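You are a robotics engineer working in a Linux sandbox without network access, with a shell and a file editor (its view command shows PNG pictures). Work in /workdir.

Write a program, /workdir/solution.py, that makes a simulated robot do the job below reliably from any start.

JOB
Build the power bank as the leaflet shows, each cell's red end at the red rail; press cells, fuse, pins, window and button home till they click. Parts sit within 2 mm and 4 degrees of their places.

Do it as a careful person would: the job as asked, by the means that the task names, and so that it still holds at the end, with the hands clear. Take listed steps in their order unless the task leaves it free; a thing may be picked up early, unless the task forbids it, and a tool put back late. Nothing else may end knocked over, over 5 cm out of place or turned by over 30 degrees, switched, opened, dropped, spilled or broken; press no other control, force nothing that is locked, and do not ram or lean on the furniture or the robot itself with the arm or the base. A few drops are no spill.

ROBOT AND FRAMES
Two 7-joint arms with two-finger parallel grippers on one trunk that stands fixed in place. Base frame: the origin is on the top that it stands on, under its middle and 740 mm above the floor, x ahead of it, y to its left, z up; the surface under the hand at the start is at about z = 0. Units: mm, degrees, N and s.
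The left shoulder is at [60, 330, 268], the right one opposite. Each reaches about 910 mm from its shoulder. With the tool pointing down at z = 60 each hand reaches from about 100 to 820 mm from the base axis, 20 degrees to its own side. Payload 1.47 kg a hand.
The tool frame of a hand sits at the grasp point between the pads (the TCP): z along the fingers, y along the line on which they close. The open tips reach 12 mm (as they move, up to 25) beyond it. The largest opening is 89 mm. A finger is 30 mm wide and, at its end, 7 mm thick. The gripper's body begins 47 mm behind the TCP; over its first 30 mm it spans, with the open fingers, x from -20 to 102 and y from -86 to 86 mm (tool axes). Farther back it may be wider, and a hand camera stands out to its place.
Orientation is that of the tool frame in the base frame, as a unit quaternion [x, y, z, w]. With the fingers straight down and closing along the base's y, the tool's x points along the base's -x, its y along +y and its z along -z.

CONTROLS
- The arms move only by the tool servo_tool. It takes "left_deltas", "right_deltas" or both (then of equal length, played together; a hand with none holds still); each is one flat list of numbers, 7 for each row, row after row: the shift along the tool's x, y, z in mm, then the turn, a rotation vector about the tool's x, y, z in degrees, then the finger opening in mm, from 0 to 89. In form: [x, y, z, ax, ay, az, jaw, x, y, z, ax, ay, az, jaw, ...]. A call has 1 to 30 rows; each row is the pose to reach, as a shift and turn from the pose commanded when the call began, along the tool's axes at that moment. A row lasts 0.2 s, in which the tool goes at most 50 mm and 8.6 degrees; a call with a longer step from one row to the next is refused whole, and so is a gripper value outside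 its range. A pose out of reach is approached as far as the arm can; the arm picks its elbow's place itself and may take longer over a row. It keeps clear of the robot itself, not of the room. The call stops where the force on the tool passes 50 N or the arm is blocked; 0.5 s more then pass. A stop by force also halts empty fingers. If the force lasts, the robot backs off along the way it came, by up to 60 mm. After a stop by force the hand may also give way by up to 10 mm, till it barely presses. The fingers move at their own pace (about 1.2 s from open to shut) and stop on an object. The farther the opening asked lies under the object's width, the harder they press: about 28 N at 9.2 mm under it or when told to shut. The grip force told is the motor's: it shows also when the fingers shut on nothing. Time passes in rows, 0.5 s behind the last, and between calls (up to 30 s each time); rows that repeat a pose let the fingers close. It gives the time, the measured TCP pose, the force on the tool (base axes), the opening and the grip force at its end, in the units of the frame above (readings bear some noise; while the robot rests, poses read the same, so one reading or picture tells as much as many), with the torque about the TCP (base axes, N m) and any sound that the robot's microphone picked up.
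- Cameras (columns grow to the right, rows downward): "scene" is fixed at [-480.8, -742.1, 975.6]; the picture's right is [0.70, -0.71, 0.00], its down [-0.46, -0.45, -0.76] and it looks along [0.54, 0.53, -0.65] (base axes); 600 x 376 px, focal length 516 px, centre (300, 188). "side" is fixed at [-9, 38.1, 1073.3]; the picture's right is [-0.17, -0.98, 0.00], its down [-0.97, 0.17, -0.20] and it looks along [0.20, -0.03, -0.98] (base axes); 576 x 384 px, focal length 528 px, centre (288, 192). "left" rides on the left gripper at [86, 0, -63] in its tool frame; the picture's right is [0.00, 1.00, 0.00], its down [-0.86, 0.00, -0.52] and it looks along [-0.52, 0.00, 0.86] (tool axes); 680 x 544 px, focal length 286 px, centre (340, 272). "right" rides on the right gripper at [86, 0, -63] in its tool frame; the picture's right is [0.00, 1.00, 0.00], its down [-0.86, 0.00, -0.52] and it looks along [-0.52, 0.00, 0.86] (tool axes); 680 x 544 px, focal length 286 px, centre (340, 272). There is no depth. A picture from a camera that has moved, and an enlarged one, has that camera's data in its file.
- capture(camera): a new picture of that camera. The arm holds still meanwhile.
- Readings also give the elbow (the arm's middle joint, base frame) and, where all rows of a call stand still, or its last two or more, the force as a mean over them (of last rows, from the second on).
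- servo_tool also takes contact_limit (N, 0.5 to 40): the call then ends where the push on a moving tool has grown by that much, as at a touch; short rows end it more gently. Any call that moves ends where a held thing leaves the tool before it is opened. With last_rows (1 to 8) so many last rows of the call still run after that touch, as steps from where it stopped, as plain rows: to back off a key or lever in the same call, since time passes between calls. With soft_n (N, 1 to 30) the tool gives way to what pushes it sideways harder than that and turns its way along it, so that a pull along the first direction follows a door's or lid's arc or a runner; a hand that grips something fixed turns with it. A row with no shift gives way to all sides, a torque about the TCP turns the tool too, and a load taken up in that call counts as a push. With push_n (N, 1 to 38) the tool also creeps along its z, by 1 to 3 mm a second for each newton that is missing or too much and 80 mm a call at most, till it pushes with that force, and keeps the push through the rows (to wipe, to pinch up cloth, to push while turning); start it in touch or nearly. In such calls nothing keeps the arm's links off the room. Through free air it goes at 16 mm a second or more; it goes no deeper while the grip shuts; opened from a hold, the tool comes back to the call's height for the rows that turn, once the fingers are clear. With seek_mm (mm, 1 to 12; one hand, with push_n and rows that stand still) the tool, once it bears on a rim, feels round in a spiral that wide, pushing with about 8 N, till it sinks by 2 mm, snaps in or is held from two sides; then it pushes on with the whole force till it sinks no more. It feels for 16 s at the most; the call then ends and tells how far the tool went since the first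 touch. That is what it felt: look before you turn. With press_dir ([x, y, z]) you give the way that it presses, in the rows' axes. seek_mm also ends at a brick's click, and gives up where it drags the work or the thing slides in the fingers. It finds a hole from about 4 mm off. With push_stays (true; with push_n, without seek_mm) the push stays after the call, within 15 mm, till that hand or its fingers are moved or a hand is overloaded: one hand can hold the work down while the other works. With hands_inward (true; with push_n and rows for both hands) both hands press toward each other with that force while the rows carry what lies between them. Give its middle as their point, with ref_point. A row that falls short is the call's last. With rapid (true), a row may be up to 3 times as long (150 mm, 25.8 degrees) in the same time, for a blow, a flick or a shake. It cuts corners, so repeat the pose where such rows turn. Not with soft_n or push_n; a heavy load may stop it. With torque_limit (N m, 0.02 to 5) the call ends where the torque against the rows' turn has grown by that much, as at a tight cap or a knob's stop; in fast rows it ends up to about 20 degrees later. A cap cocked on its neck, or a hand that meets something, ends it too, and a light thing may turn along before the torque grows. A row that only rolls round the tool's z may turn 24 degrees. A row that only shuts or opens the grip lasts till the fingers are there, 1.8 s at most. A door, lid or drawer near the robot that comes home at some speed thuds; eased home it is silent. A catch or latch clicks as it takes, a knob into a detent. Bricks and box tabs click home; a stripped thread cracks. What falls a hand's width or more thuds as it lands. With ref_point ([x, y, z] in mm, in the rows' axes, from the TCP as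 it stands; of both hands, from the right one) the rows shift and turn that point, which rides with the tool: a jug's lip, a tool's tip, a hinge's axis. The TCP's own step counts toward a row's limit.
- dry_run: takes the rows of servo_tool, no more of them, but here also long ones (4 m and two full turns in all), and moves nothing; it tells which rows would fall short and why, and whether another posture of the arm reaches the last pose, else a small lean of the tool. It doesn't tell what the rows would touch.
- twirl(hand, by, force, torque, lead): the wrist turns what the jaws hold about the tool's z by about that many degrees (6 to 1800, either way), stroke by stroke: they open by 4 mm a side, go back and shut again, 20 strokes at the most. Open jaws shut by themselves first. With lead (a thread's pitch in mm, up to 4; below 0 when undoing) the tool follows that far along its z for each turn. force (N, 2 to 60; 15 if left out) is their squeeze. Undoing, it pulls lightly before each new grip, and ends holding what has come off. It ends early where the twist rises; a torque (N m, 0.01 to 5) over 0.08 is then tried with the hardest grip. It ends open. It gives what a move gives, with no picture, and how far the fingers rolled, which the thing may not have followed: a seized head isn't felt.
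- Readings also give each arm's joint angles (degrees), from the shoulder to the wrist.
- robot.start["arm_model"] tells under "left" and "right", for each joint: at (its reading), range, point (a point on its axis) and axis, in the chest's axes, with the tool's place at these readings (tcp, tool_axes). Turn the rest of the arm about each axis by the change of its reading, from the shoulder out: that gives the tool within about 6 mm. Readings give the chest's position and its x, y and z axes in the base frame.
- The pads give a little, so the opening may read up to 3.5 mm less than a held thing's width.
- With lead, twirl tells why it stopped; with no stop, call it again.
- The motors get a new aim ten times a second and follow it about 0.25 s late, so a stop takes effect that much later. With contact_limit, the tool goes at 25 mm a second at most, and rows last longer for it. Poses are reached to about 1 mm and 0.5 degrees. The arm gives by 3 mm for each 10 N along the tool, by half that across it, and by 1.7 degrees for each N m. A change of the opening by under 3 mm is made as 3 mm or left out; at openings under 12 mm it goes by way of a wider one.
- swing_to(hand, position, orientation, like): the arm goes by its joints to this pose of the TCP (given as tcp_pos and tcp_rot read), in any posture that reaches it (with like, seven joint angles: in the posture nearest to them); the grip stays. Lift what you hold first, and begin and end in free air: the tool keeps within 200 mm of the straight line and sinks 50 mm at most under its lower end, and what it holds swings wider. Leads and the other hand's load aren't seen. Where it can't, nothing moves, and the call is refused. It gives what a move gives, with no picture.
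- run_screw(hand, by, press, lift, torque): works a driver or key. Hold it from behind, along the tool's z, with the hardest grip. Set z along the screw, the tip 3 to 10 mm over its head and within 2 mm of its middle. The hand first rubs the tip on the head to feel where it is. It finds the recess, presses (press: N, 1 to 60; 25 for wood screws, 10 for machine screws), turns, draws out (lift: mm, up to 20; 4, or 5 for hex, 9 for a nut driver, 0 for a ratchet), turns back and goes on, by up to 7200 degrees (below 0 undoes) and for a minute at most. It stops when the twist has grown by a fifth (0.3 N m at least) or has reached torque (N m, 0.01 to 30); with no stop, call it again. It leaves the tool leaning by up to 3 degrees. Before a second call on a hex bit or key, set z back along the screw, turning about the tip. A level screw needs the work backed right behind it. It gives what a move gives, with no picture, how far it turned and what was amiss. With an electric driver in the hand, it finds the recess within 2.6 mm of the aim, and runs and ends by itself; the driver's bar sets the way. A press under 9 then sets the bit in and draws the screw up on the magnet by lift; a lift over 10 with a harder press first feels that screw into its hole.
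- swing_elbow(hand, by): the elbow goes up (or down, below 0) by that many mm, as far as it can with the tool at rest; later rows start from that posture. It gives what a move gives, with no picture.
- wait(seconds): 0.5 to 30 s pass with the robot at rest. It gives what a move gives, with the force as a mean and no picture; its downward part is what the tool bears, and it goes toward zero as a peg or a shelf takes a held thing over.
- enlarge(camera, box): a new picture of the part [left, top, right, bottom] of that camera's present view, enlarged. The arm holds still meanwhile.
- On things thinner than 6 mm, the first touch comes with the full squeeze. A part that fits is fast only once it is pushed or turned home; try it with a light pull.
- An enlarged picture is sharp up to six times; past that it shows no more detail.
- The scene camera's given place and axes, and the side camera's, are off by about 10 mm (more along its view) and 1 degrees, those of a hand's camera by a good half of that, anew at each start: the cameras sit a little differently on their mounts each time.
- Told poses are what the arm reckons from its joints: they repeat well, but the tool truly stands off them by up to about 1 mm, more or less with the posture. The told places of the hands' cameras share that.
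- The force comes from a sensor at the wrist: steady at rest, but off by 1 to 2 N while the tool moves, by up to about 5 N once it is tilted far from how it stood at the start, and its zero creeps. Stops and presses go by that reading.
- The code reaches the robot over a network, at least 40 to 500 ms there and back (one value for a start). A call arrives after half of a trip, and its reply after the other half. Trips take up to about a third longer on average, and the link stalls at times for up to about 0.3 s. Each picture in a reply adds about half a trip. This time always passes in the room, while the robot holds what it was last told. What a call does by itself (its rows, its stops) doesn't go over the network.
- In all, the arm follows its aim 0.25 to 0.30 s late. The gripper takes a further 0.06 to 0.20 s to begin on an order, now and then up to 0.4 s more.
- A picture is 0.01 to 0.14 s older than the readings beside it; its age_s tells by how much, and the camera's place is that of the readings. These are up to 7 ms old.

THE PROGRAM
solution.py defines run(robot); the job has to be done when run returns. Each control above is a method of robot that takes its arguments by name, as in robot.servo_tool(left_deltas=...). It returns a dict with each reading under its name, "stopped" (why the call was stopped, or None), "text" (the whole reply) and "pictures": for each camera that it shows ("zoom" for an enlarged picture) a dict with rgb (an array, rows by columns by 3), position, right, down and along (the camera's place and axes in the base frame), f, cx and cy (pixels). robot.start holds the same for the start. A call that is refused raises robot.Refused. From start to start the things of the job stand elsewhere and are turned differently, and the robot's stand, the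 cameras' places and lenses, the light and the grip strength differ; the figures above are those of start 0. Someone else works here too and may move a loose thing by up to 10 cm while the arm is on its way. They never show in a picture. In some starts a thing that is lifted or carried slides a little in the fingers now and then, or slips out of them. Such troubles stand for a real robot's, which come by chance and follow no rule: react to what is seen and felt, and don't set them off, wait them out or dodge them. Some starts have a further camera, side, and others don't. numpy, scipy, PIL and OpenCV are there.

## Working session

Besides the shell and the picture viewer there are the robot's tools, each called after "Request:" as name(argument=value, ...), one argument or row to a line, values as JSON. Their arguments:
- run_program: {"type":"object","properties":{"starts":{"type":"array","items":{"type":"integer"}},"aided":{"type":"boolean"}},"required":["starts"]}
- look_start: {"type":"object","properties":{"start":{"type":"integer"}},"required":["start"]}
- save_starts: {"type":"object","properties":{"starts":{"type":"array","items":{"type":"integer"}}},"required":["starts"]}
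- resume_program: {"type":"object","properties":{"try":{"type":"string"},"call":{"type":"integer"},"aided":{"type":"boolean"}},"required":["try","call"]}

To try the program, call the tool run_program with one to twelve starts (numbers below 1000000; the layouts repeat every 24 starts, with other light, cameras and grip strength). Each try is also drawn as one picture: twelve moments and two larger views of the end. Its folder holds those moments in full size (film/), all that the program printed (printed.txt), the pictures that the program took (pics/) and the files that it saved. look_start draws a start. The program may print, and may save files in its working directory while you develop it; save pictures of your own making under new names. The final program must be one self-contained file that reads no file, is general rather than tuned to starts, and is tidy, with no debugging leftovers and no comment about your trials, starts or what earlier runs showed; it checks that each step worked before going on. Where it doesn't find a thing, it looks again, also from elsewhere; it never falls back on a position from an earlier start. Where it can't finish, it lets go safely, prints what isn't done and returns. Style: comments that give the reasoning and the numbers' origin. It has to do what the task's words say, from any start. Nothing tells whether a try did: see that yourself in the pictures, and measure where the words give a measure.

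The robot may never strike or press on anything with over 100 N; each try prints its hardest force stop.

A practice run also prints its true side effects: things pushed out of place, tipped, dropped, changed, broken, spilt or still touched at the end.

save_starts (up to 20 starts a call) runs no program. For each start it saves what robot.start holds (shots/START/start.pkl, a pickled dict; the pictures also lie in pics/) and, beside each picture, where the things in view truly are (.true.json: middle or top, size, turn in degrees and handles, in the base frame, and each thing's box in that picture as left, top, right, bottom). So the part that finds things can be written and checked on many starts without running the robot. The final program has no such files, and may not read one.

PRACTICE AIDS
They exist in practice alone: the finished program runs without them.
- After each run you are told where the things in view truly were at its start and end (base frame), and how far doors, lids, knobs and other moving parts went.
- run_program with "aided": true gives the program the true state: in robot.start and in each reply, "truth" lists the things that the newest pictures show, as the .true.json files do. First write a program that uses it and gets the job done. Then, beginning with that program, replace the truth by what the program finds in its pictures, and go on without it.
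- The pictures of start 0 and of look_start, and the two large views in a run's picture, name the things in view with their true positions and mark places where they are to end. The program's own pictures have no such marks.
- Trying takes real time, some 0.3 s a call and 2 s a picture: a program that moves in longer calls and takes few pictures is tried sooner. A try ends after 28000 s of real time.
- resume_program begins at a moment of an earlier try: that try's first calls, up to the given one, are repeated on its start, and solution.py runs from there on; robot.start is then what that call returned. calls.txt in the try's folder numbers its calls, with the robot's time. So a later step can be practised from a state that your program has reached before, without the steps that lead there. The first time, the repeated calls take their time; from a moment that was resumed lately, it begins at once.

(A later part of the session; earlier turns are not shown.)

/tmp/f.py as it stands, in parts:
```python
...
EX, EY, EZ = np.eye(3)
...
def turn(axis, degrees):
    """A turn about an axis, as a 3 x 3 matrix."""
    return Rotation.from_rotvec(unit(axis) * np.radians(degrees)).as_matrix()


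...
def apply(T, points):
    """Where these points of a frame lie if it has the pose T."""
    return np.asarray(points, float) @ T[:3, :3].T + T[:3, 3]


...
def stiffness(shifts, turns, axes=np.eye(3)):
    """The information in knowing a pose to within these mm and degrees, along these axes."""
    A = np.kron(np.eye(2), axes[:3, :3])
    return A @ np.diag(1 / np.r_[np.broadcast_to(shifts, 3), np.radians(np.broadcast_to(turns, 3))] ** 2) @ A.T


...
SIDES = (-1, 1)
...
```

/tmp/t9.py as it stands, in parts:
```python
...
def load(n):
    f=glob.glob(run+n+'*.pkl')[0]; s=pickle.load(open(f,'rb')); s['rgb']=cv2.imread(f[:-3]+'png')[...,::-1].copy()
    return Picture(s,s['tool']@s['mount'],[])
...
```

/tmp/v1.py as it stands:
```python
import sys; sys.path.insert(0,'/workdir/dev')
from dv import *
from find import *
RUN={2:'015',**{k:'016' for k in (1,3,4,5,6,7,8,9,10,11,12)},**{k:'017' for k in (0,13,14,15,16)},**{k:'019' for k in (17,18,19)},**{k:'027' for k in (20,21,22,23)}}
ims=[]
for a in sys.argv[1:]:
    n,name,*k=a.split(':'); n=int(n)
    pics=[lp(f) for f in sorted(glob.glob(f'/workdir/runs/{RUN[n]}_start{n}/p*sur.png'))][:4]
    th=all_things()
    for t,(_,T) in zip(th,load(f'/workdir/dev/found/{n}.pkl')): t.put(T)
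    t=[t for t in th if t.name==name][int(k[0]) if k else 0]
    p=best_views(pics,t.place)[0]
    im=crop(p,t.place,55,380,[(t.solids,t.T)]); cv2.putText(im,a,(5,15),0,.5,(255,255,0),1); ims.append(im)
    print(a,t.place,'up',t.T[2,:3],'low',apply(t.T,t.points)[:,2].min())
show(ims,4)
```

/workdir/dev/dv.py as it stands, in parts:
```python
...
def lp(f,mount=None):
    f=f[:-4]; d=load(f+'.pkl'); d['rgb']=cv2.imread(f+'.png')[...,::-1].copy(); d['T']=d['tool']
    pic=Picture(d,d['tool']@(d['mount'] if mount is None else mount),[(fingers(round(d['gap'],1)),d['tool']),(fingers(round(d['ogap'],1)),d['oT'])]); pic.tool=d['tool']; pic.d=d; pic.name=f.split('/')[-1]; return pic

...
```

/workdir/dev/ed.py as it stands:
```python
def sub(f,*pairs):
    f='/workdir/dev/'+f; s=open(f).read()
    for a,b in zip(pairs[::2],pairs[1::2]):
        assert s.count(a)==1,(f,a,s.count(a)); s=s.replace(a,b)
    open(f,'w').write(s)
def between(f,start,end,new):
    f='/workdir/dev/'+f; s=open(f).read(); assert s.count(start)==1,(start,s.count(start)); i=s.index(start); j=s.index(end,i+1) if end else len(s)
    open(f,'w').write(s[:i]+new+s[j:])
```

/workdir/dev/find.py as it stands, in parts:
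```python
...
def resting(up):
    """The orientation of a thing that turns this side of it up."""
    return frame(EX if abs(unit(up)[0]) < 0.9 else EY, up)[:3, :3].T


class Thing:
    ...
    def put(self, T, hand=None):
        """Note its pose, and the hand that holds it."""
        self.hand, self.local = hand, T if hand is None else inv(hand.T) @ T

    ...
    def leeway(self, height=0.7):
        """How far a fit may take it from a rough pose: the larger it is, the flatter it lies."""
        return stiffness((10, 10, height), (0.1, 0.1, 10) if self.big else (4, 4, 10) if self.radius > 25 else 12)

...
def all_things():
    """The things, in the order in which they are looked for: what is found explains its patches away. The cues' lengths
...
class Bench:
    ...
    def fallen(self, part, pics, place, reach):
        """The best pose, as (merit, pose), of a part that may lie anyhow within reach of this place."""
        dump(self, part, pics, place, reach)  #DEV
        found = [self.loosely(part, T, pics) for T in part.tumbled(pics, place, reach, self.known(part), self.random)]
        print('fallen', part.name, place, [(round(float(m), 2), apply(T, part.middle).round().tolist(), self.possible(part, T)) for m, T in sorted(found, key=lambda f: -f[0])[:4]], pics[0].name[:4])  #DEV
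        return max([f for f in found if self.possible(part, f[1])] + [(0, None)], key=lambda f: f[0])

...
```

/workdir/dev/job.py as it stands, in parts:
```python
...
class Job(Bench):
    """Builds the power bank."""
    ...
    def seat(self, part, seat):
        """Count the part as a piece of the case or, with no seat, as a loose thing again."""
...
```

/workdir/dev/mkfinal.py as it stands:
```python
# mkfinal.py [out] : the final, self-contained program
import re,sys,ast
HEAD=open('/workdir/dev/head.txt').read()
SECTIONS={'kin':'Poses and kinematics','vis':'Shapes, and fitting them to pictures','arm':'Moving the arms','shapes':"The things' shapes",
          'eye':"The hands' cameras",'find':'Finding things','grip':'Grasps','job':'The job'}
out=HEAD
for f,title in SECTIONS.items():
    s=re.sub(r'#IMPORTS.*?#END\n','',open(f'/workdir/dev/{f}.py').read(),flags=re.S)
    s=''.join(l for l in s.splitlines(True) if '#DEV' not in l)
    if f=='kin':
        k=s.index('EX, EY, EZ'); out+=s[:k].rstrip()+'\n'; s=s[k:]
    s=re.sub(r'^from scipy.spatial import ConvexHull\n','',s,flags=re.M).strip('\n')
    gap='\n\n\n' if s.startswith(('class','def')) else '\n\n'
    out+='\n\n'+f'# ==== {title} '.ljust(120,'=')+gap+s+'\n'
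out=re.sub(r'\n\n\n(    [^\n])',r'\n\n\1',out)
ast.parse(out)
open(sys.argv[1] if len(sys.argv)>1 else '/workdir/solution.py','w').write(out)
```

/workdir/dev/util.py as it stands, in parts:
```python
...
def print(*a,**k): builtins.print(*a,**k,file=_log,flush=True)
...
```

View /tmp/a.png

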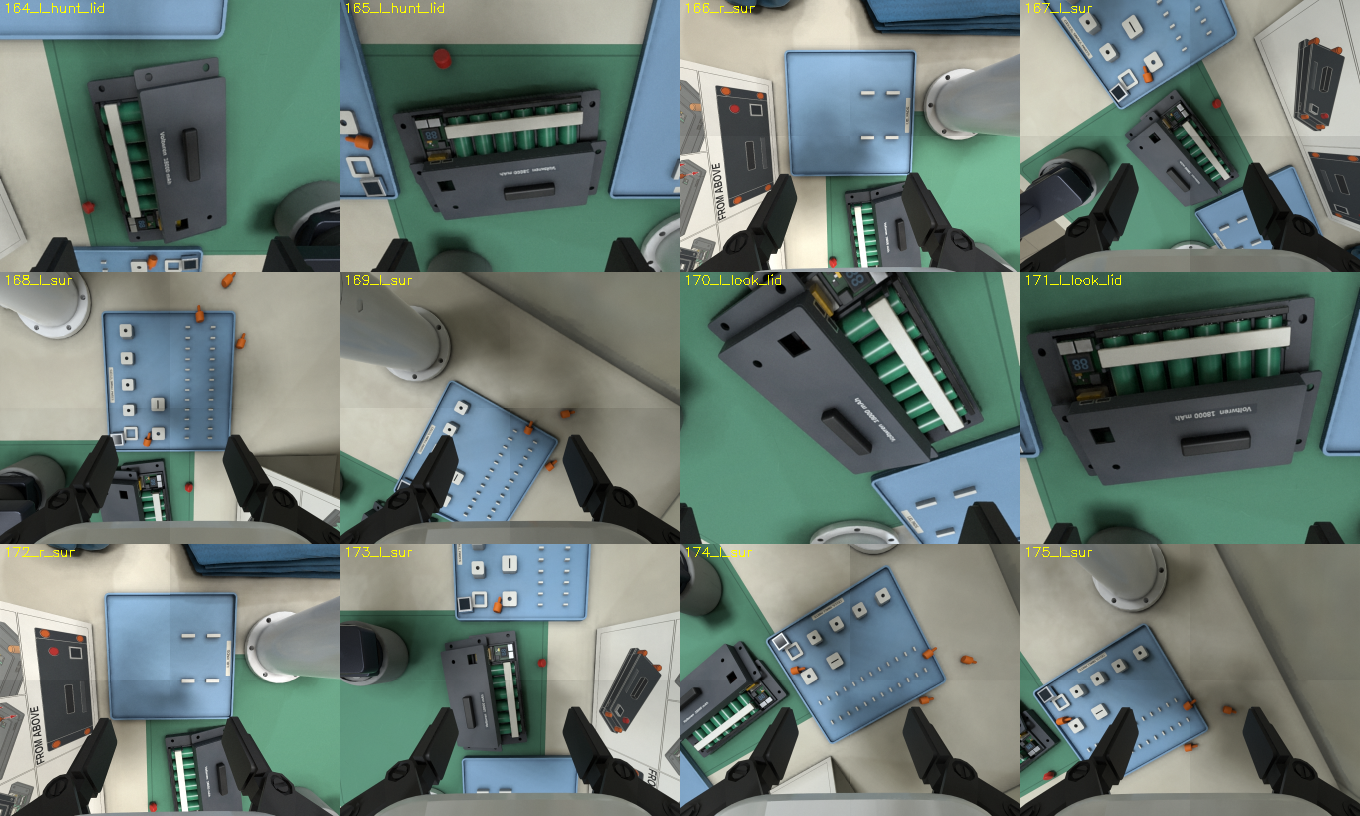

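```bash
cd /workdir && sed -n 1252,1397p solution.py; sed -n 1482,1615p solution.py
```

```text
def resting(up):
    """The orientation of a thing that turns this side of it up."""
    return frame(EX if abs(unit(up)[0]) < 0.9 else EY, up)[:3, :3].T


class Thing:
    """A thing on the table or in a hand. It is found by cues: a colour, the least and most length and the least
    width of its patch, and that patch's middle on the thing. ups: the sides that it may turn up. period: the turn about
    its z axis after which it looks the same; 0 if it is round. levels: how high its lowest point may lie."""

    def __init__(self, name, solids, cues, ups=(UP,), period=360, levels=(0, 4)):
        self.name, self.solids, self.cues, self.ups, self.period, self.levels = name, solids, cues, ups, period, levels
        self.points = np.vstack([s.points for s in solids])
        self.middle = (self.points.min(axis=0) + self.points.max(axis=0)) / 2
        self.radius = np.linalg.norm(self.points - self.middle, axis=1).max()
        self.skin = np.vstack([np.linspace(*ends, int(np.linalg.norm(ends[1] - ends[0]) / 3) + 2) for s in solids for ends in s.ends])
        self.big = self.radius > 100
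        self.hand = self.local = None
        self.last = None                                            # where it was when it was lost
        self.tries = self.misses = 0                                # how often it was its turn, and how often a grasp failed
        self.clicked = False

    @property
    def T(self):
        return self.local if self.hand is None else self.hand.T @ self.local

    @property
    def place(self):
        return apply(self.T, self.middle)

    def put(self, T, hand=None):
        """Note its pose, and the hand that holds it."""
        self.hand, self.local = hand, T if hand is None else inv(hand.T) @ T

    def lose(self):
        """Forget its pose, but not where to look for it."""
        self.last = self.place + (self.hand.overrun if self.hand else 0)
        self.hand = self.local = None

    def leeway(self, height=0.7):
        """How far a fit may take it from a rough pose: the larger it is, the flatter it lies."""
        return stiffness((10, 10, height), (0.1, 0.1, 10) if self.big else (4, 4, 10) if self.radius > 25 else 12)

    def levelled(self, T, level):
        """The pose nearest to T in which it rests squarely on a level face at that height."""
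        up, k = T[2, :3], np.abs(T[2, :3]).argmax()
        side = np.eye(3)[k] * np.sign(up[k]) if self.period or k == 2 else unit(up * (1, 1, 0))
        flat = pose(T[:3, :3] @ Rotation.align_vectors([up], [side])[0].as_matrix(), apply(T, self.middle)) @ shift(*-self.middle)
        return shift(z=level - apply(flat, self.points)[:, 2].min()) @ flat

    def judge(self, T, pics, prior, known, reaches=(3, 2, 1.2, 0.8, 0.5)):
        """The pose near T that close pictures show, as (merit, pose). The merit counts sharp edges and right colours alike."""
        T, share = fit(self.solids, T, pics, prior, reaches, known)
        return (share + agreement(pics, self.solids, T, blur=0.6, screens=known)[0]) / 2 - self.stains(T, pics, known), T

    def stains(self, T, pics, known):
        """What speaks against this pose of a part whose outline is the same several ways round: the mm² of its body that
        show the marking's colour, and the other way about, which glare can do too. The torch's lens shows 40 mm² at least."""
        if self.name not in MARKINGS:
            return 0.0
        marks, area = [s for s in self.solids if s.colour == MARKINGS[self.name][0]], 0
        for pic in pics:
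            rays = apply(T, self.middle) + lattice(self.radius, 1) @ pic.T[:3, :3].T - pic.eye
            front = depth_to([(self.solids, T)], pic.eye, rays) + 1 / np.linalg.norm(rays, axis=1)
            pixels = pic.project(pic.eye + rays)
            shown = (front < depth_to([*known, *pic.screens], pic.eye, rays)) & pic.inside(pixels)
            marked, plain = (shown & (sample(pic.like(colour), pixels[None])[0] > 0.5) for colour in MARKINGS[self.name])
            near = np.array([depth_to([(marks, shift(*step) @ T)], pic.eye, rays) < front for step in lattice(1, 1) @ pic.T[:3, :3].T])
            area += np.sum(marked & ~near.any(axis=0)) + 0.25 * np.sum(plain & near.all(axis=0))
        return min(0.01 * area / len(pics), 0.4)

    def locate(self, pics, spot, point, known, radius, angle=None):
        """Its best pose with that spot of it within radius of the point, as (agreement, pose). angle: that of its sides."""
        found = []
        for up in self.ups:
            period = (self.period or 1) if up in (UP, DOWN) else 360
            yaws = np.arange(0, period, min(20, 280 / self.radius))
            if angle is not None:
                yaws = [angle + a + d for a in range(0, period, 90) for d in (-2, 0, 2)]
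            poses = [pose(turn(EZ, yaw) @ resting(up), point) @ shift(*-np.asarray(spot, float)) for yaw in yaws]
            poses = [shift(z=-apply(T, self.points)[:, 2].min()) @ T for T in poses]
            found += match(self.solids, poses, pics, lattice(radius, max(1.5, radius / 6), self.levels), max(1.6, radius / 8))[:1]
        best = max(score for score, _ in found)
        poses = [fit(self.solids, T, pics, self.leeway(), screens=known)[0] for score, T in found if score > max(0.15, 0.7 * best)]
        found = [(agreement(pics, self.solids, T, blur=0.6, screens=known)[0] - 0.5 * self.stains(T, pics, known), T) for T in poses]
        return max(found or [(0, None)], key=lambda f: f[0])

    def perches(self, pics, place, reach, known, step):
        """The spots within reach of this place at which the middle of its body may lie after a fall: a little above the
        table or what stands on it, and where every picture shows one of its colours."""
        sky, ground = np.r_[place[:2], 5000], place * (1, 1, 0) + lattice(reach, step)
        below = 5000 * (1 - np.minimum(depth_to(known, sky, ground - sky), 1))
        side, body = int(np.sqrt(len(below))), np.sort(self.solids[0].high - self.solids[0].low) / 2
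        beside = cv2.dilate(below.reshape(side, side), np.ones((2 * int(0.7 * self.radius / step) + 1,) * 2)).ravel()
        spots = ground[:, None] + (below[:, None] + np.arange(body[0] - step * (0.5 + 3 * self.big), 30, step))[..., None] * EZ
        fits = spots[..., 2] < np.minimum(beside, below + 15)[:, None] + min(body[2], body[0] + 8) + step
        tints = {s.colour for s in self.solids if s.colour in COLOURS} | ({'white'} if self.name == 'torch' else set())
        for pic in pics:
            fits &= np.max([sample(pic.like(tint), pic.project(spots)) for tint in tints], axis=0) > 0.3
        return spots[fits][np.argsort(np.linalg.norm((spots[fits] - place)[:, :2], axis=1))[:6000]]

    def tumbled(self, pics, place, reach, known, random):
        """Rough poses at which these close pictures may show it if it lies on any side, askew, or on top of other things."""
        step, body = np.clip(self.radius / 9, 2, 4), self.solids[0].middle
        spots = self.perches(pics, place, reach, known, step)
        if not len(spots):
            return []
        middle, found = np.median(spots, axis=0), []
        ups = self.ups if self.radius > 50 else {*self.ups, UP, DOWN, *FLANKS}         # long flat things land as they were held
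        turns = [Rotation.from_rotvec(askew * random.normal(0, min(0.3, 7 / self.radius), 3)).as_matrix() @ turn(EZ, yaw) @ resting(up)
                 for up in ups for yaw in np.arange(0, 360, min(20, 400 / self.radius)) for askew in (0, 1)]
        poses = [pose(R, middle) @ shift(*-body) for R in turns if np.ptp(self.points @ R[2]) < 50]        # long things don't stand
        scores = np.array([agreement(pics, self.solids, T, spots - middle, 0.8 * step).astype(np.float32) for T in poses])
        for _ in range(6):                                          # look-alikes may lie near, so several places get their turn
            near = np.linalg.norm(spots - spots[scores.max(axis=0).argmax()], axis=1) < 4 * step
            for k in np.argsort(-scores[:, near].max(axis=1))[:4]:
                T = shift(*spots[near][scores[k, near].argmax()] - middle) @ poses[k]
                for size in (step, step, step / 2, step / 2):
                    pivot, angle = shift(*apply(T, body)), min(5, 90 / self.radius) * size
                    nearby = [pivot @ spin(axis, a) @ inv(pivot) @ T for axis in np.eye(3) for a in (-angle, angle)]
                    T = match(self.solids, [T, *nearby], pics, size * lattice(1, 0.5, (-1, 0, 1)), 0.8 * size)[0][1]
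                found.append(T)
            scores[:, near] = 0
        return found

    def candidates(self, pics, known):
        """Poses at which the pictures may show this thing, as (agreement, pose)."""
        found = []
        for colour, shortest, longest, thin, spot in self.cues:
            alike = [(solids, T) for solids, T in known
                     if solids not in (LID_TRAY, PARTS_TRAY) and any(s.colour == colour for s in solids)]
            height, tried = np.mean(self.levels) + (spot[2] if self.big else 7), []
            for middle, length, angle in patches(pics, colour, height, alike, thin):
                if shortest < length < longest and all(np.linalg.norm(middle - p) > 6 for p in tried):
                    tried.append(middle)
                    long = self.radius > 50
                    found.append(self.locate(best_views(pics, middle), spot, middle, known, 15 if long else 7.5, angle if long else None))
        return found


def best_views(pics, point, n=3):
    """The pictures that show this point, the steepest first."""
    showing = [pic for pic in pics
               if pic.inside(pic.project(point)) and np.isinf(depth_to(pic.screens, pic.eye, np.array([point - pic.eye]))[0])]
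    return sorted(showing or pics, key=lambda pic: -unit(pic.eye - point)[2])[:n]

    def possible(self, thing, T):
        """Whether a thing can be there: not inside another or the table, nor in the leaflet, which shows pictures of them all."""
        place = apply(T, thing.middle)
        x, y, _ = apply(inv(self.leaflet), place)
        if x > 0 and abs(y) < 210 + 0.3 * x or place[2] < -2:
            return False
        if thing.big:
            return thing not in self.trays or all(t.local is None or np.linalg.norm(place - t.place) > 60 for t in self.trays)
        body, trays = thing.solids[0], [(tray.solids, tray.T) for tray in self.trays if tray.local is not None]
        # The fuse on its stand looks like a torch that is sunk in that stand, so the body's core must not be deep in one.
        core = np.vstack(np.linspace(body.middle, (body.points + body.middle) / 2, 4))
        return (gaps(apply(T, [[body.middle]]), self.known(thing, *self.trays) + ARM_FEET, 5).min() > 0.8
                and gaps(apply(T, core)[None], trays, 5).min() > -2.6)

    def doubted(self, thing, T):
        """How often a thing of this kind was sought in vain at that pose."""
        return sum(name == thing.name and np.linalg.norm(apply(T, thing.middle) - place) < 12 for name, place in self.doubts)

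    def find_leaflet(self, pics):
        """Place the leaflet by its white lower edge. It stands across the back of the table, turned by up to 6 degrees."""
        poses = [LEAFLET_ABOUT @ spin(EZ, a) for a in np.arange(-7, 7.1, 0.5)]
        shifts = np.array([(x, y, 0) for x in np.arange(-30, 31, 1.5) for y in range(-135, 136, 3)])
        score, T = match(LEAFLET_FOOT, poses, pics, shifts, 1.5)[0]
        if score > self.leaflet_score:
            self.leaflet, self.leaflet_score = T, score

    def search(self, pics, things, wanted=None):
        """Look in the pictures for those of these things that are lost; harder for those of the wanted name, as a closer
        look will follow, and for the trays, which their parts hide. Each vain look at a place counts against it."""
        for name in dict.fromkeys(thing.name for thing in things if thing.local is None):
            lost = [thing for thing in things if thing.name == name and thing.local is None]
            found = [(score, T) for score, T in lost[0].candidates(pics, self.known()) if T is not None]
            for score, T in sorted(((score - 0.12 * self.doubted(lost[0], T), T) for score, T in found), key=lambda f: -f[0]):
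                if lost and score > SURE * (0.7 if lost[0] in self.trays or name == wanted else 1) and self.possible(lost[0], T):
                    lost.pop().put(T)

    def survey(self, stray=0.0, wanted=None):
        """Look over the whole table: forget what is no longer at its place, and find what is lost."""
        pics = []
        for name, spot in SPOTS:
            for hand in sorted(self.rig.arms, key=lambda hand: hand.name != name):
                with contextlib.suppress(NoWay):
                    pics.append(self.overlook(hand, spot, stray))
                    break
        if self.leaflet_score < SURE:
            self.find_leaflet(pics)
        for thing in self.things:
            if thing.local is not None and not (thing is self.case and self.covered()):
                views = best_views(pics, thing.place)
                T = fit(thing.solids, thing.T, views, thing.leeway(), screens=self.known(thing))[0]
                if agreement(views, thing.solids, T, blur=0.6, screens=self.known(thing))[0] < 0.75 * SURE:
                    thing.lose()
        self.search(pics, self.things, wanted)

    def close_ups(self, place, reach):
        """Two close pictures of what lies within reach of this place, from sides at least 30 degrees apart. The left hand
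        takes them unless the place is at the table's right end; if they can't be had from near, then from farther off."""
        hands, pics = sorted(self.rig.arms, key=lambda hand: hand.chain.side * (-170 - place[1])), []
        for hand, ranges in [(hand, ranges) for hand in hands for ranges in ((130, 160), (200, 250))]:
            views = [hand.facing(place, far + reach, yaw, tilt, 0.1) for yaw in range(0, 360, 30)
                     for far, tilt in ((ranges[0], 0), (ranges[0], 25), (ranges[1], 45), (ranges[1], -15))]
            with contextlib.suppress(NoWay):
                while len(pics) < 2:
                    hand.go_to_any([T for T in views
                                    if all(unit((T @ hand.mount)[:3, 3] - place) @ unit(pic.eye - place) < 0.86 for pic in pics)])
                    pics.append(hand.picture(around(place[None], reach)))
        if not pics:
            raise NoWay('no camera gets there')
        return pics

    def loosely(self, part, T, pics):
        """The part's pose near T in these close pictures, free in height and tilt, as (merit, pose). It loses merit where
        it would sink into something or hang in the air."""
        known = self.known(part)
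        merit, T = part.judge(T, pics, part.leeway(2), known)
        skin = apply(T, part.skin)
        off = abs(min(skin[:, 2].min(), gaps(skin[None], known, 6).min()))
        return merit - 0.1 * (len(pics) < 2) - np.clip(0.04 * (off - 1), 0, 0.12), T

    def fallen(self, part, pics, place, reach):
        """The best pose, as (merit, pose), of a part that may lie anyhow within reach of this place."""
        found = [self.loosely(part, T, pics) for T in part.tumbled(pics, place, reach, self.known(part), self.random)]
        return max([f for f in found if self.possible(part, f[1])] + [(0, None)], key=lambda f: f[0])

    def settle(self, part, starts, pics):
        """The part's best pose in these close pictures, from these rough ones, as (merit, pose). Pictures tell the height
        and the tilt far less well than the rest, so a pose in which it rests flat on a known level has a head start."""
        known, found = self.known(part), [self.loosely(part, T, pics) for T in starts]
        free = max(found, key=lambda f: f[0])[1]
        on_tray = self.level_at(apply(free, part.middle)) > 0
        for level in [level for level in part.levels if (level > 0) == on_tray]:
            poses = [part.levelled(T, level) for T in (free, starts[0])]
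            for T in (*poses, match(part.solids, poses, pics, lattice(5, 1), 1.2, known)[0][1]):
                merit, T = part.judge(T, pics, stiffness((5, 5, 0.15), (0.05, 0.05, 5)), known)
                found.append((merit + 0.05, T))
        return max(found, key=lambda f: f[0])

    def refit(self, part, pics, place, reach):
        """Set right the other things that these close pictures of a place show."""
        for thing in self.things:
            if thing is self.case and self.covered():
                continue
            if thing is not part and thing.local is not None and np.linalg.norm(thing.place - place) < reach + thing.radius:
                prior = stiffness((2, 2, 0.5), (0.05, 0.05, 0.5) if thing.big else 5)
                T, share = fit(thing.solids, thing.T, pics, prior, screens=self.known(thing))
                if share > 0.3:
                    thing.put(T)

    def inspect(self, part):
        """Look at a part closely, and set it and its neighbours right."""
        place, reach = part.place, max(part.radius + 10, 42)
        pics = self.close_ups(place, reach)
        anew = None if part.radius > 50 else part.locate(pics, part.middle, place, self.known(part), 9)[1]
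        merit, T = self.settle(part, [T for T in (part.T, anew) if T is not None], pics)
        if merit < GOOD + 0.1 and part is not self.case:
            merit, T = max((merit, T), self.fallen(part, pics, place, 25), key=lambda f: f[0])
        if merit < (SURE if self.doubted(part, part.T) else GOOD):
            self.doubts.append((part.name, place))
            part.lose()
            raise Failed(f'the {part.name} is not where it was')
        part.put(T)
        self.refit(part, pics, place, reach)

    def hunt(self, part, place, reach=70):
        """Look closely for a lost part round this place, as far as it may have bounced; whether it is there."""
        place = np.r_[place[:2], 15]
        pics = self.close_ups(place, reach + 0.7 * part.radius)
        self.refit(part, pics, place, reach)
        merit, T = self.fallen(part, pics, place, reach)
        if T is not None and merit - 0.12 * self.doubted(part, T) > SURE + 0.1:
            part.put(T)
        return part.local is not None
```

```bash
cd /workdir && cat dev/tf.py; nproc; python3 - <<'EOF'
import pickle,glob
for f in sorted(glob.glob('/workdir/runs/*/fall_*.pkl')):
    try: d=pickle.load(open(f,'rb'))
    except Exception: continue
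    if d['name']=='lid': print(f[14:],d['reach'],end='; ')
EOF
grep -h "^fallen lid" runs/0[0-4]*/log.txt runs/050_start{113,51,119,120}/log.txt | cut -c1-120
```

```text
from dv import *
import find
from find import *
import time
NAMES={'case':'power bank case','lid':'power bank lid','pad':'cell pad','cell':'round cell','pin':'corner pin','torch':'torch module','fuse':'flat fuse','board':'socket board'}
def one(run,n):
    pics=[lp(f) for f in sorted(glob.glob(f'/workdir/runs/{run}_start{n}/p*sur.png'))][:4]
    B=Bench.__new__(Bench); B.things=all_things(); B.doubts=[]; B.leaflet=load(f'/workdir/dev/found/leaf{n}.pkl'); B.case,*B.trays=B.things[:3]; tr=truth(n); t0=time.time(); out=f'{n}: '; L=[]
    find.print=lambda *a: L.append(a)
    B.search(pics,B.things)
    for name in dict.fromkeys(t.name for t in B.things):
        group=[t for t in B.things if t.name==name]; got=[t for t in group if t.T is not None]
        err=[min([np.linalg.norm(t.place-x['centre']) for x in tr if x['name']==NAMES.get(name)] or [0]) for t in got]
        if name=='pin': err=sorted(err)[:3]
        sc=[l[2] for l in L if l[:2]==('found',name)]; no=[l[2] for l in L if l[:2]==('  not',name) and all(np.linalg.norm(l[3]-t.T[:3,3])>25 for t in got)]
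        out+=f"{name[:3]} {100*min(sc or [0]):.0f}"+(f"/{100*max(no):.0f}" if no else '')+(f" e{max(err):.0f}" if got and max(err)>3 else '')+(' MISSING' if len(got)<len(group) else '')+'; '
    print(out,round(time.time()-t0),flush=True)
    pickle.dump([(t.name,t.T) for t in B.things],open(f'/workdir/dev/found/{n}.pkl','wb'))
if __name__=='__main__':
    from multiprocessing import Pool
    def f(a): one(*a.split(':')[:1],int(a.split(':')[1]))
    cv2.setNumThreads(1)
    with Pool(2) as p: p.map(f,sys.argv[1:],1)
2
041_start35/fall_p115.pkl 70; 042_start39/fall_p132.pkl 70; 050_start113/fall_p163.pkl 70; 050_start118/fall_p164.pkl 70; 050_start118/fall_p170.pkl 25; 050_start118/fall_p176.pkl 70; 050_start118/fall_p182.pkl 70; 050_start118/fall_p184.pkl 70; 050_start118/fall_p186.pkl 70; 050_start118/fall_p192.pkl 70; 050_start118/fall_p194.pkl 70; 050_start118/fall_p196.pkl 70; 050_start118/fall_p202.pkl 70; 050_start118/fall_p204.pkl 70; 050_start118/fall_p206.pkl 70; 050_start118/fall_p212.pkl 70; 050_start118/fall_p214.pkl 70; 050_start118/fall_p216.pkl 70; 050_start118/fall_p222.pkl 70; 050_start118/fall_p224.pkl 70; 050_start118/fall_p226.pkl 70; 050_start118/fall_p232.pkl 70; 050_start118/fall_p234.pkl 70; 050_start118/fall_p236.pkl 70; 050_start119/fall_p163.pkl 70; 050_start120/fall_p159.pkl 70; 050_start51/fall_p158.pkl 70; 050_start51/fall_p168.pkl 70; 050_start51/fall_p176.pkl 70; 050_start51/fall_p186.pkl 70; fallen lid [ 308.95 -205.07   15.  ] [(0.82, [313.0, -205.0, 25.0], True), (0.8, [313.0, -205.0, 24.0], True), (0.78, [3
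fallen lid [380.99 389.16  15.  ] [(0.79, [378.0, 390.0, 13.0], True), (0.79, [378.0, 390.0, 13.0], True), (0.78, [379.0
fallen lid [ 265.45 -113.95   15.  ] [(0.79, [265.0, -113.0, 25.0], True), (0.79, [265.0, -114.0, 26.0], True), (0.79, [
fallen lid [195.39 -62.01  15.  ] [(0.79, [189.0, -61.0, 28.0], True), (0.78, [189.0, -61.0, 28.0], True), (0.78, [189.0
fallen lid [309.3  -89.49  15.  ] [(0.77, [299.0, -89.0, 12.0], True), (0.68, [299.0, -89.0, 12.0], True), (0.62, [298.0
fallen lid [191.68 -60.41  15.  ] [(0.77, [187.0, -61.0, 28.0], True), (0.77, [187.0, -61.0, 28.0], True), (0.73, [187.0
fallen lid [309.67 -90.25  15.  ] [(0.78, [307.0, -89.0, 12.0], True), (0.78, [307.0, -89.0, 12.0], True), (0.72, [307.0
fallen lid [198.4 -85.7  15. ] [(0.82, [200.0, -87.0, 34.0], True), (0.82, [200.0, -87.0, 34.0], True), (0.82, [200.0, -
fallen lid [187.28 -95.83  15.  ] [(0.74, [187.0, -100.0, 31.0], True), (0.72, [187.0, -99.0, 31.0], True), (0.58, [188.
```

```bash
cd /workdir/dev && grep -l "fall_" *.py; cat dv.py | head -40; cat vf.py; grep -n "def fallen" -A10 find.py
```

```text
util.py
import sys,glob,pickle
sys.path.insert(0,'/workdir/dev')
from shapes import *
np.set_printoptions(precision=2,suppress=True,linewidth=200)
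def load(f): return pickle.load(open(f,'rb'))
MOUNT=pose(np.column_stack([EY,turn(EY,-31.14)@-EX,turn(EY,-31.14)@EZ]),(86.2,0,-62.7))
def told(p): return pose(Rotation.from_matrix(np.array([p['right'],p['down'],p['along']]).T).as_matrix(),p['position'])
def tool(p):
    T=told(p)@inv(MOUNT); T[:3,3]=p['T'][:3,3]; return T
def overlay(pic,things,scale=1,col=(255,0,255),spacing=0.7):
    im=cv2.resize(pic.rgb,None,fx=scale,fy=scale,interpolation=cv2.INTER_CUBIC) if scale!=1 else pic.rgb.copy()
    for i,(solids,T) in enumerate(things):
        w,px,n,k=visible_outline(pic,solids,T,spacing,[t for j,t in enumerate(things) if j!=i])
        for u in (px+0.5)*scale-0.5:
            im[int(round(u[1])),int(round(u[0]))]=col
    return im
def show(ims,cols=3,f='/tmp/a.png'):
    h=max(i.shape[0] for i in ims); w=max(i.shape[1] for i in ims)
    rows=-(-len(ims)//cols); W=np.zeros((rows*h,cols*w,3),np.uint8)
    for k,i in enumerate(ims): W[k//cols*h:k//cols*h+i.shape[0],k%cols*w:k%cols*w+i.shape[1]]=i
    cv2.imwrite(f,W[...,::-1])
def rect(pic,T,z,xr,yr,s=3,grid=20):
    x,y=np.meshgrid(np.arange(xr[0],xr[1],1/s),np.arange(yr[1],yr[0],-1/s))
    im=(255*sample(pic.rgb,pic.project(apply(T,np.dstack([x,y,0*x+z]))))).astype(np.uint8)
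    for g in range(int(np.ceil(xr[0]/grid))*grid,int(xr[1]),grid):
        u=int((g-xr[0])*s); im[::4,u]=(255,255,0); cv2.putText(im,str(g),(u+2,12),0,.4,(255,0,255),1)
    for g in range(int(np.ceil(yr[0]/grid))*grid+grid,int(yr[1]),grid):
        v=int((yr[1]-g)*s); im[v,::4]=(255,255,0); cv2.putText(im,str(g),(2,v-2),0,.4,(255,0,255),1)
    return im
def lp(f,mount=None):
    f=f[:-4]; d=load(f+'.pkl'); d['rgb']=cv2.imread(f+'.png')[...,::-1].copy(); d['T']=d['tool']
    pic=Picture(d,d['tool']@(d['mount'] if mount is None else mount),[(fingers(round(d['gap'],1)),d['tool']),(fingers(round(d['ogap'],1)),d['oT'])]); pic.tool=d['tool']; pic.d=d; pic.name=f.split('/')[-1]; return pic

import json
def truth(n):
    seen={}
    for f in glob.glob(f'/workdir/shots/{n%24}/pics/*.true.json'):
        for t in json.load(open(f))['things']: seen[(t['name'],tuple(t['centre']))]=t
    return list(seen.values())
def mosaic(pics,z=5,xr=(90,450),yr=(-440,470),s=1.5):
from dv import *
from find import *
ims=[]
for a in sys.argv[1:]:
    run,n=a.split(':')
    pics=[lp(f) for f in sorted(glob.glob(f'/workdir/runs/{run}_start{n}/p*sur.png'))][:4]
    im=mosaic(pics,xr=(90,450),yr=(-440,470),s=1.4).copy()
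    for t,(name,T) in zip(all_things(),load(f'found/{n}.pkl')):
        if T is None: continue
        P=apply(T,t.points); uv=np.column_stack([(470-P[:,1])*1.4,(450-P[:,0])*1.4]).astype(np.int32)
        cv2.polylines(im,[cv2.convexHull(uv)],True,(255,0,255),1); cv2.putText(im,name[:3],tuple(int(v) for v in uv.max(0)),0,.4,(255,255,0),1)
    ims.append(im)
show(ims,1)
324:    def fallen(self, part, pics, place, reach):
325-        """The best pose, as (merit, pose), of a part that may lie anyhow within reach of this place."""
326-        dump(self, part, pics, place, reach)  #DEV
327-        found = [self.loosely(part, T, pics) for T in part.tumbled(pics, place, reach, self.known(part), self.random)]
328-        print('fallen', part.name, place, [(round(float(m), 2), apply(T, part.middle).round().tolist(), self.possible(part, T)) for m, T in sorted(found, key=lambda f: -f[0])[:4]], pics[0].name[:4])  #DEV
329-        return max([f for f in found if self.possible(part, f[1])] + [(0, None)], key=lambda f: f[0])
330-
331-    def settle(self, part, starts, pics):
332-        """The part's best pose in these close pictures, from these rough ones, as (merit, pose). Pictures tell the height
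333-        and the tilt far less well than the rest, so a pose in which it rests flat on a known level has a head start."""
334-        known, found = self.known(part), [self.loosely(part, T, pics) for T in starts]
```

```bash
cd /workdir/dev && grep -n "def tumbled" -A26 find.py | cut -c1-150 | head -14; cat > /tmp/e2.py <<'EOF'
from ed import *
sub('find.py',
"""        turns = [Rotation.from_rotvec(askew * random.normal(0, min(0.3, 7 / self.radius), 3)).as_matrix() @ turn(EZ, yaw) @ resting(up)
                 for up in ups for yaw in np.arange(0, 360, min(20, 400 / self.radius)) for askew in (0, 1)]
""",
"""        turns = [turn(EZ, yaw) @ resting(up) for up in ups for yaw in np.arange(0, 360, min(20, 400 / self.radius))]
        if self.big:                                                # with one long side on the case, the lid leans by 15 degrees
            turns += [R @ turn(EX, 15 * a) for R in turns for a in SIDES]
        else:
            turns += [Rotation.from_rotvec(random.normal(0, min(0.3, 7 / self.radius), 3)).as_matrix() @ R for R in turns]
""",
"""    def leeway(self, height=0.7):
        \"\"\"How far a fit may take it from a rough pose: the larger it is, the flatter it lies.\"\"\"
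        return stiffness((10, 10, height), (0.1, 0.1, 10) if self.big else (4, 4, 10) if self.radius > 25 else 12)
""",
"""    def leeway(self, height=0.7, askew=False):
        \"\"\"How far a fit may take it from a rough pose: the larger it is, the flatter it lies, unless it may have fallen askew.\"\"\"
        return stiffness((10, 10, height), (0.1, 0.1, 10) if self.big and not askew else (4, 4, 10) if self.radius > 25 else 12)
""",
"part.leeway(2), known)","part.leeway(2, part is self.lid), known)")
EOF
cat > tl.py <<'EOF'
from dv import *
import find, job, time
from job import *
find.dump=lambda *a:0
L=[]; find.print=lambda *a: L.append(a)
def one(f):
    d=load('/workdir/runs/'+f); run=f.split('/')[0]
    pics=[lp(f'/workdir/runs/{run}/{n}.png') for n in d['pics']]
    B=Job.__new__(Job); B.things=all_things(); B.doubts=[]; B.leaflet=d['leaflet']; B.case,*B.trays,B.lid=B.things[:4]; B.random=np.random.default_rng(1); B.seats={}
    for name,s in d['seats']: B.seat(next(t for t in B.things if t.name==name),s)
    rest=list(B.things)
    for name,T in d['things']: t=next(t for t in rest if t.name==name); rest.remove(t); t.put(T)
    part=next(t for t in B.things if t.name==d['name'] and t.local is None)
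    t0=time.time(); m,T=B.fallen(part,pics,d['place'],d['reach'])
    print(f,round(m,2),None if T is None else (apply(T,part.middle).round(),T[2,:3]),round(time.time()-t0),flush=True)
if __name__=='__main__':
    from multiprocessing import Pool
    cv2.setNumThreads(1)
    with Pool(2) as p: p.map(one,sys.argv[1:],1)
EOF
export OMP_NUM_THREADS=1 OPENBLAS_NUM_THREADS=1; export PYTHONPATH=$PYTHONPATH:.; python3 /tmp/e2.py; time python3 tl.py 050_start118/fall_p{164,170,176,182,184,186,192,194,196,202,204,206}.pkl 050_start119/fall_p163.pkl 050_start120/fall_p159.pkl 050_start51/fall_p{158,168}.pkl 041_start35/fall_p115.pkl 042_start39/fall_p132.pkl
```

```text
112:    def tumbled(self, pics, place, reach, known, random):
113-        """Rough poses at which these close pictures may show it if it lies on any side, askew, or on top of other things."""
114-        step, body = np.clip(self.radius / 9, 2, 4), self.solids[0].middle
115-        spots = self.perches(pics, place, reach, known, step)
116-        if not len(spots):
117-            return []
118-        middle, found = np.median(spots, axis=0), []
119-        ups = self.ups if self.radius > 50 else {*self.ups, UP, DOWN, *FLANKS}         # long flat things land as they were held
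120-        turns = [Rotation.from_rotvec(askew * random.normal(0, min(0.3, 7 / self.radius), 3)).as_matrix() @ turn(EZ, yaw) @ resting(up)
121-                 for up in ups for yaw in np.arange(0, 360, min(20, 400 / self.radius)) for askew in (0, 1)]
122-        poses = [pose(R, middle) @ shift(*-body) for R in turns if np.ptp(self.points @ R[2]) < 50]        # long things don't stand
123-        scores = np.array([agreement(pics, self.solids, T, spots - middle, 0.8 * step).astype(np.float32) for T in poses])
124-        for _ in range(6):                                          # look-alikes may lie near, so several places get their turn
125-            near = np.linalg.norm(spots - spots[scores.max(axis=0).argmax()], axis=1) < 4 * step
050_start118/fall_p170.pkl 0.83 (array([169., -78.,  25.]), array([ 0.02, -0.27,  0.96])) 30
050_start118/fall_p164.pkl 0.8 (array([169., -78.,  25.]), array([ 0.01, -0.27,  0.96])) 94
050_start118/fall_p176.pkl 0.82 (array([169., -77.,  25.]), array([ 0.01, -0.27,  0.96])) 88
050_start118/fall_p182.pkl 0.77 (array([169., -76.,  25.]), array([ 0.01, -0.27,  0.96])) 83
050_start118/fall_p184.pkl 0.79 (array([169., -76.,  25.]), array([ 0.01, -0.27,  0.96])) 60
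050_start118/fall_p186.pkl 0.82 (array([169., -78.,  25.]), array([ 0.02, -0.27,  0.96])) 67
050_start118/fall_p192.pkl 0.75 (array([170., -78.,  25.]), array([ 0.02, -0.27,  0.96])) 95
050_start118/fall_p194.pkl 0.77 (array([169., -78.,  25.]), array([ 0.01, -0.27,  0.96])) 71
050_start118/fall_p196.pkl 0.83 (array([169., -78.,  25.]), array([ 0.02, -0.27,  0.96])) 71
050_start118/fall_p204.pkl 0.81 (array([169., -76.,  25.]), array([ 0.01, -0.27,  0.96])) 60
050_start118/fall_p202.pkl 0.81 (array([169., -77.,  25.]), array([ 0.02, -0.27,  0.96])) 98
050_start118/fall_p206.pkl 0.81 (array([169., -78.,  25.]), array([ 0.02, -0.27,  0.96])) 64
050_start119/fall_p163.pkl 0.82 (array([200., -87.,  34.]), array([-0.08,  0.02,  1.  ])) 93
050_start120/fall_p159.pkl 0.78 (array([ 187., -100.,   31.]), array([0.04, 0.12, 0.99])) 58
050_start51/fall_p168.pkl 0.78 (array([299., -89.,  13.]), array([-0.  ,  0.01,  1.  ])) 40
Still running in the background as job /tmp/bash_jobs.1000/ba17e1429c65 (pid 26092).
```

```bash
sleep 45; cat /tmp/bash_jobs.1000/ba17e1429c65/stdout | tail -4; cd /workdir && python3 dev/mkfinal.py && python3 dev/lint.py solution.py && cp solution.py finals/v2.py && diff finals/v1.py solution.py | head -40; grep -n "print(" solution.py
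```

```text
050_start119/fall_p163.pkl 0.82 (array([200., -87.,  34.]), array([-0.08,  0.02,  1.  ])) 93
050_start120/fall_p159.pkl 0.78 (array([ 187., -100.,   31.]), array([0.04, 0.12, 0.99])) 58
050_start51/fall_p168.pkl 0.78 (array([299., -89.,  13.]), array([-0.  ,  0.01,  1.  ])) 40
050_start51/fall_p158.pkl 0.79 (array([189., -61.,  28.]), array([0.  , 0.08, 1.  ])) 72
lines 2680 long []
unused ['_']
undefined set()
no doc ['unit', 'pose', 'shift', 'inv', 'distance', 'angle_between', 'pose_of', 'eye', 'inside', 'T', 'q', 'gap', 'enlarged', 'T', 'place', 'rim', 'direct', 'judged', 'tool']
self attrs never set set()
1104a1105
> LID_REST = (52, 0, 4)                                               # the lid's own place in that tray, beside the pads' stands
1291,1293c1292,1294
<     def leeway(self, height=0.7):
<         """How far a fit may take it from a rough pose: the larger it is, the flatter it lies."""
<         return stiffness((10, 10, height), (0.1, 0.1, 10) if self.big else (4, 4, 10) if self.radius > 25 else 12)
---
>     def leeway(self, height=0.7, askew=False):
>         """How far a fit may take it from a rough pose: the larger it is, the flatter it lies, unless it may have fallen askew."""
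>         return stiffness((10, 10, height), (0.1, 0.1, 10) if self.big and not askew else (4, 4, 10) if self.radius > 25 else 12)
1361,1362c1362,1366
<         turns = [Rotation.from_rotvec(askew * random.normal(0, min(0.3, 7 / self.radius), 3)).as_matrix() @ turn(EZ, yaw) @ resting(up)
<                  for up in ups for yaw in np.arange(0, 360, min(20, 400 / self.radius)) for askew in (0, 1)]
---
>         turns = [turn(EZ, yaw) @ resting(up) for up in ups for yaw in np.arange(0, 360, min(20, 400 / self.radius))]
>         if self.big:                                                # with one long side on the case, the lid leans by 15 degrees
>             turns += [R @ turn(EX, 15 * a) for R in turns for a in SIDES]
>         else:
>             turns += [Rotation.from_rotvec(random.normal(0, min(0.3, 7 / self.radius), 3)).as_matrix() @ R for R in turns]
1556c1560
<         merit, T = part.judge(T, pics, part.leeway(2), known)
---
>         merit, T = part.judge(T, pics, part.leeway(2, part is self.lid), known)
1924a1929
> BERTH = 2.5                                                         # mm by which the lid keeps off the posts: twice a sighting's error
1962a1968
>         self.audited = False                                        # whether what the lid is to hide has just been looked at
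2115,2116c2121
<         ready = not (part is self.lid and self.covered())
<         ready &= self.take(part, plans)
---
>         ready = self.take(part, plans) and (part is not self.lid or self.audited)
2293a2299,2301
>         tray, square = self.trays[1], np.eye(3)
>         if part is self.lid and tray.local is not None:             # it is so large that it may fit nowhere but in its own tray
>             spots, square = [apply(tray.T, LID_REST), *spots], tray.T[:3, :3]
2296c2304
<                 T = pose(turn(EZ, yaw) @ resting(up)) @ shift(*-part.middle)
---
>                 T = pose(square @ turn(EZ, yaw) @ resting(up)) @ shift(*-part.middle)
2642:                print(f'Looking again, as {failure}.')
2653:            print(f'Fitted: {names[0]}; {len(self.missing())} to go.')
2678:        print(f"Not finished, as {failure}. Not fitted: {', '.join(job.missing())}.")
```

```bash
cd /workdir/dev && export OMP_NUM_THREADS=1 OPENBLAS_NUM_THREADS=1; export PYTHONPATH=$PYTHONPATH:.; sleep 20; cat /tmp/bash_jobs.1000/ba17e1429c65/stdout | tail -2; grep "^fallen" ../runs/050_start118/log.txt | head -2 | cut -c1-100; timeout 200 python3 tl.py 050_start118/fall_p{027,047}.pkl
```

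```text
041_start35/fall_p115.pkl 0.85 (array([ 313., -205.,   24.]), array([-0.  , -0.03,  1.  ])) 95
042_start39/fall_p132.pkl 0.79 (array([378., 390.,  13.]), array([-0.,  0.,  1.])) 83
fallen board [232.84 254.45  11.23] [(0.62, [233.0, 254.0, 11.0], np.True_), (0.62, [233.0, 254.0, 1
fallen fuse [150.56  59.16   5.08] [(0.91, [151.0, 56.0, 7.0], np.True_), (0.91, [151.0, 56.0, 7.0],
050_start118/fall_p047.pkl 0.91 (array([151.,  56.,   7.]), array([ 0.  , -0.85, -0.53])) 3
050_start118/fall_p027.pkl 0.62 (array([233., 254.,  11.]), array([0., 0., 1.])) 8
```

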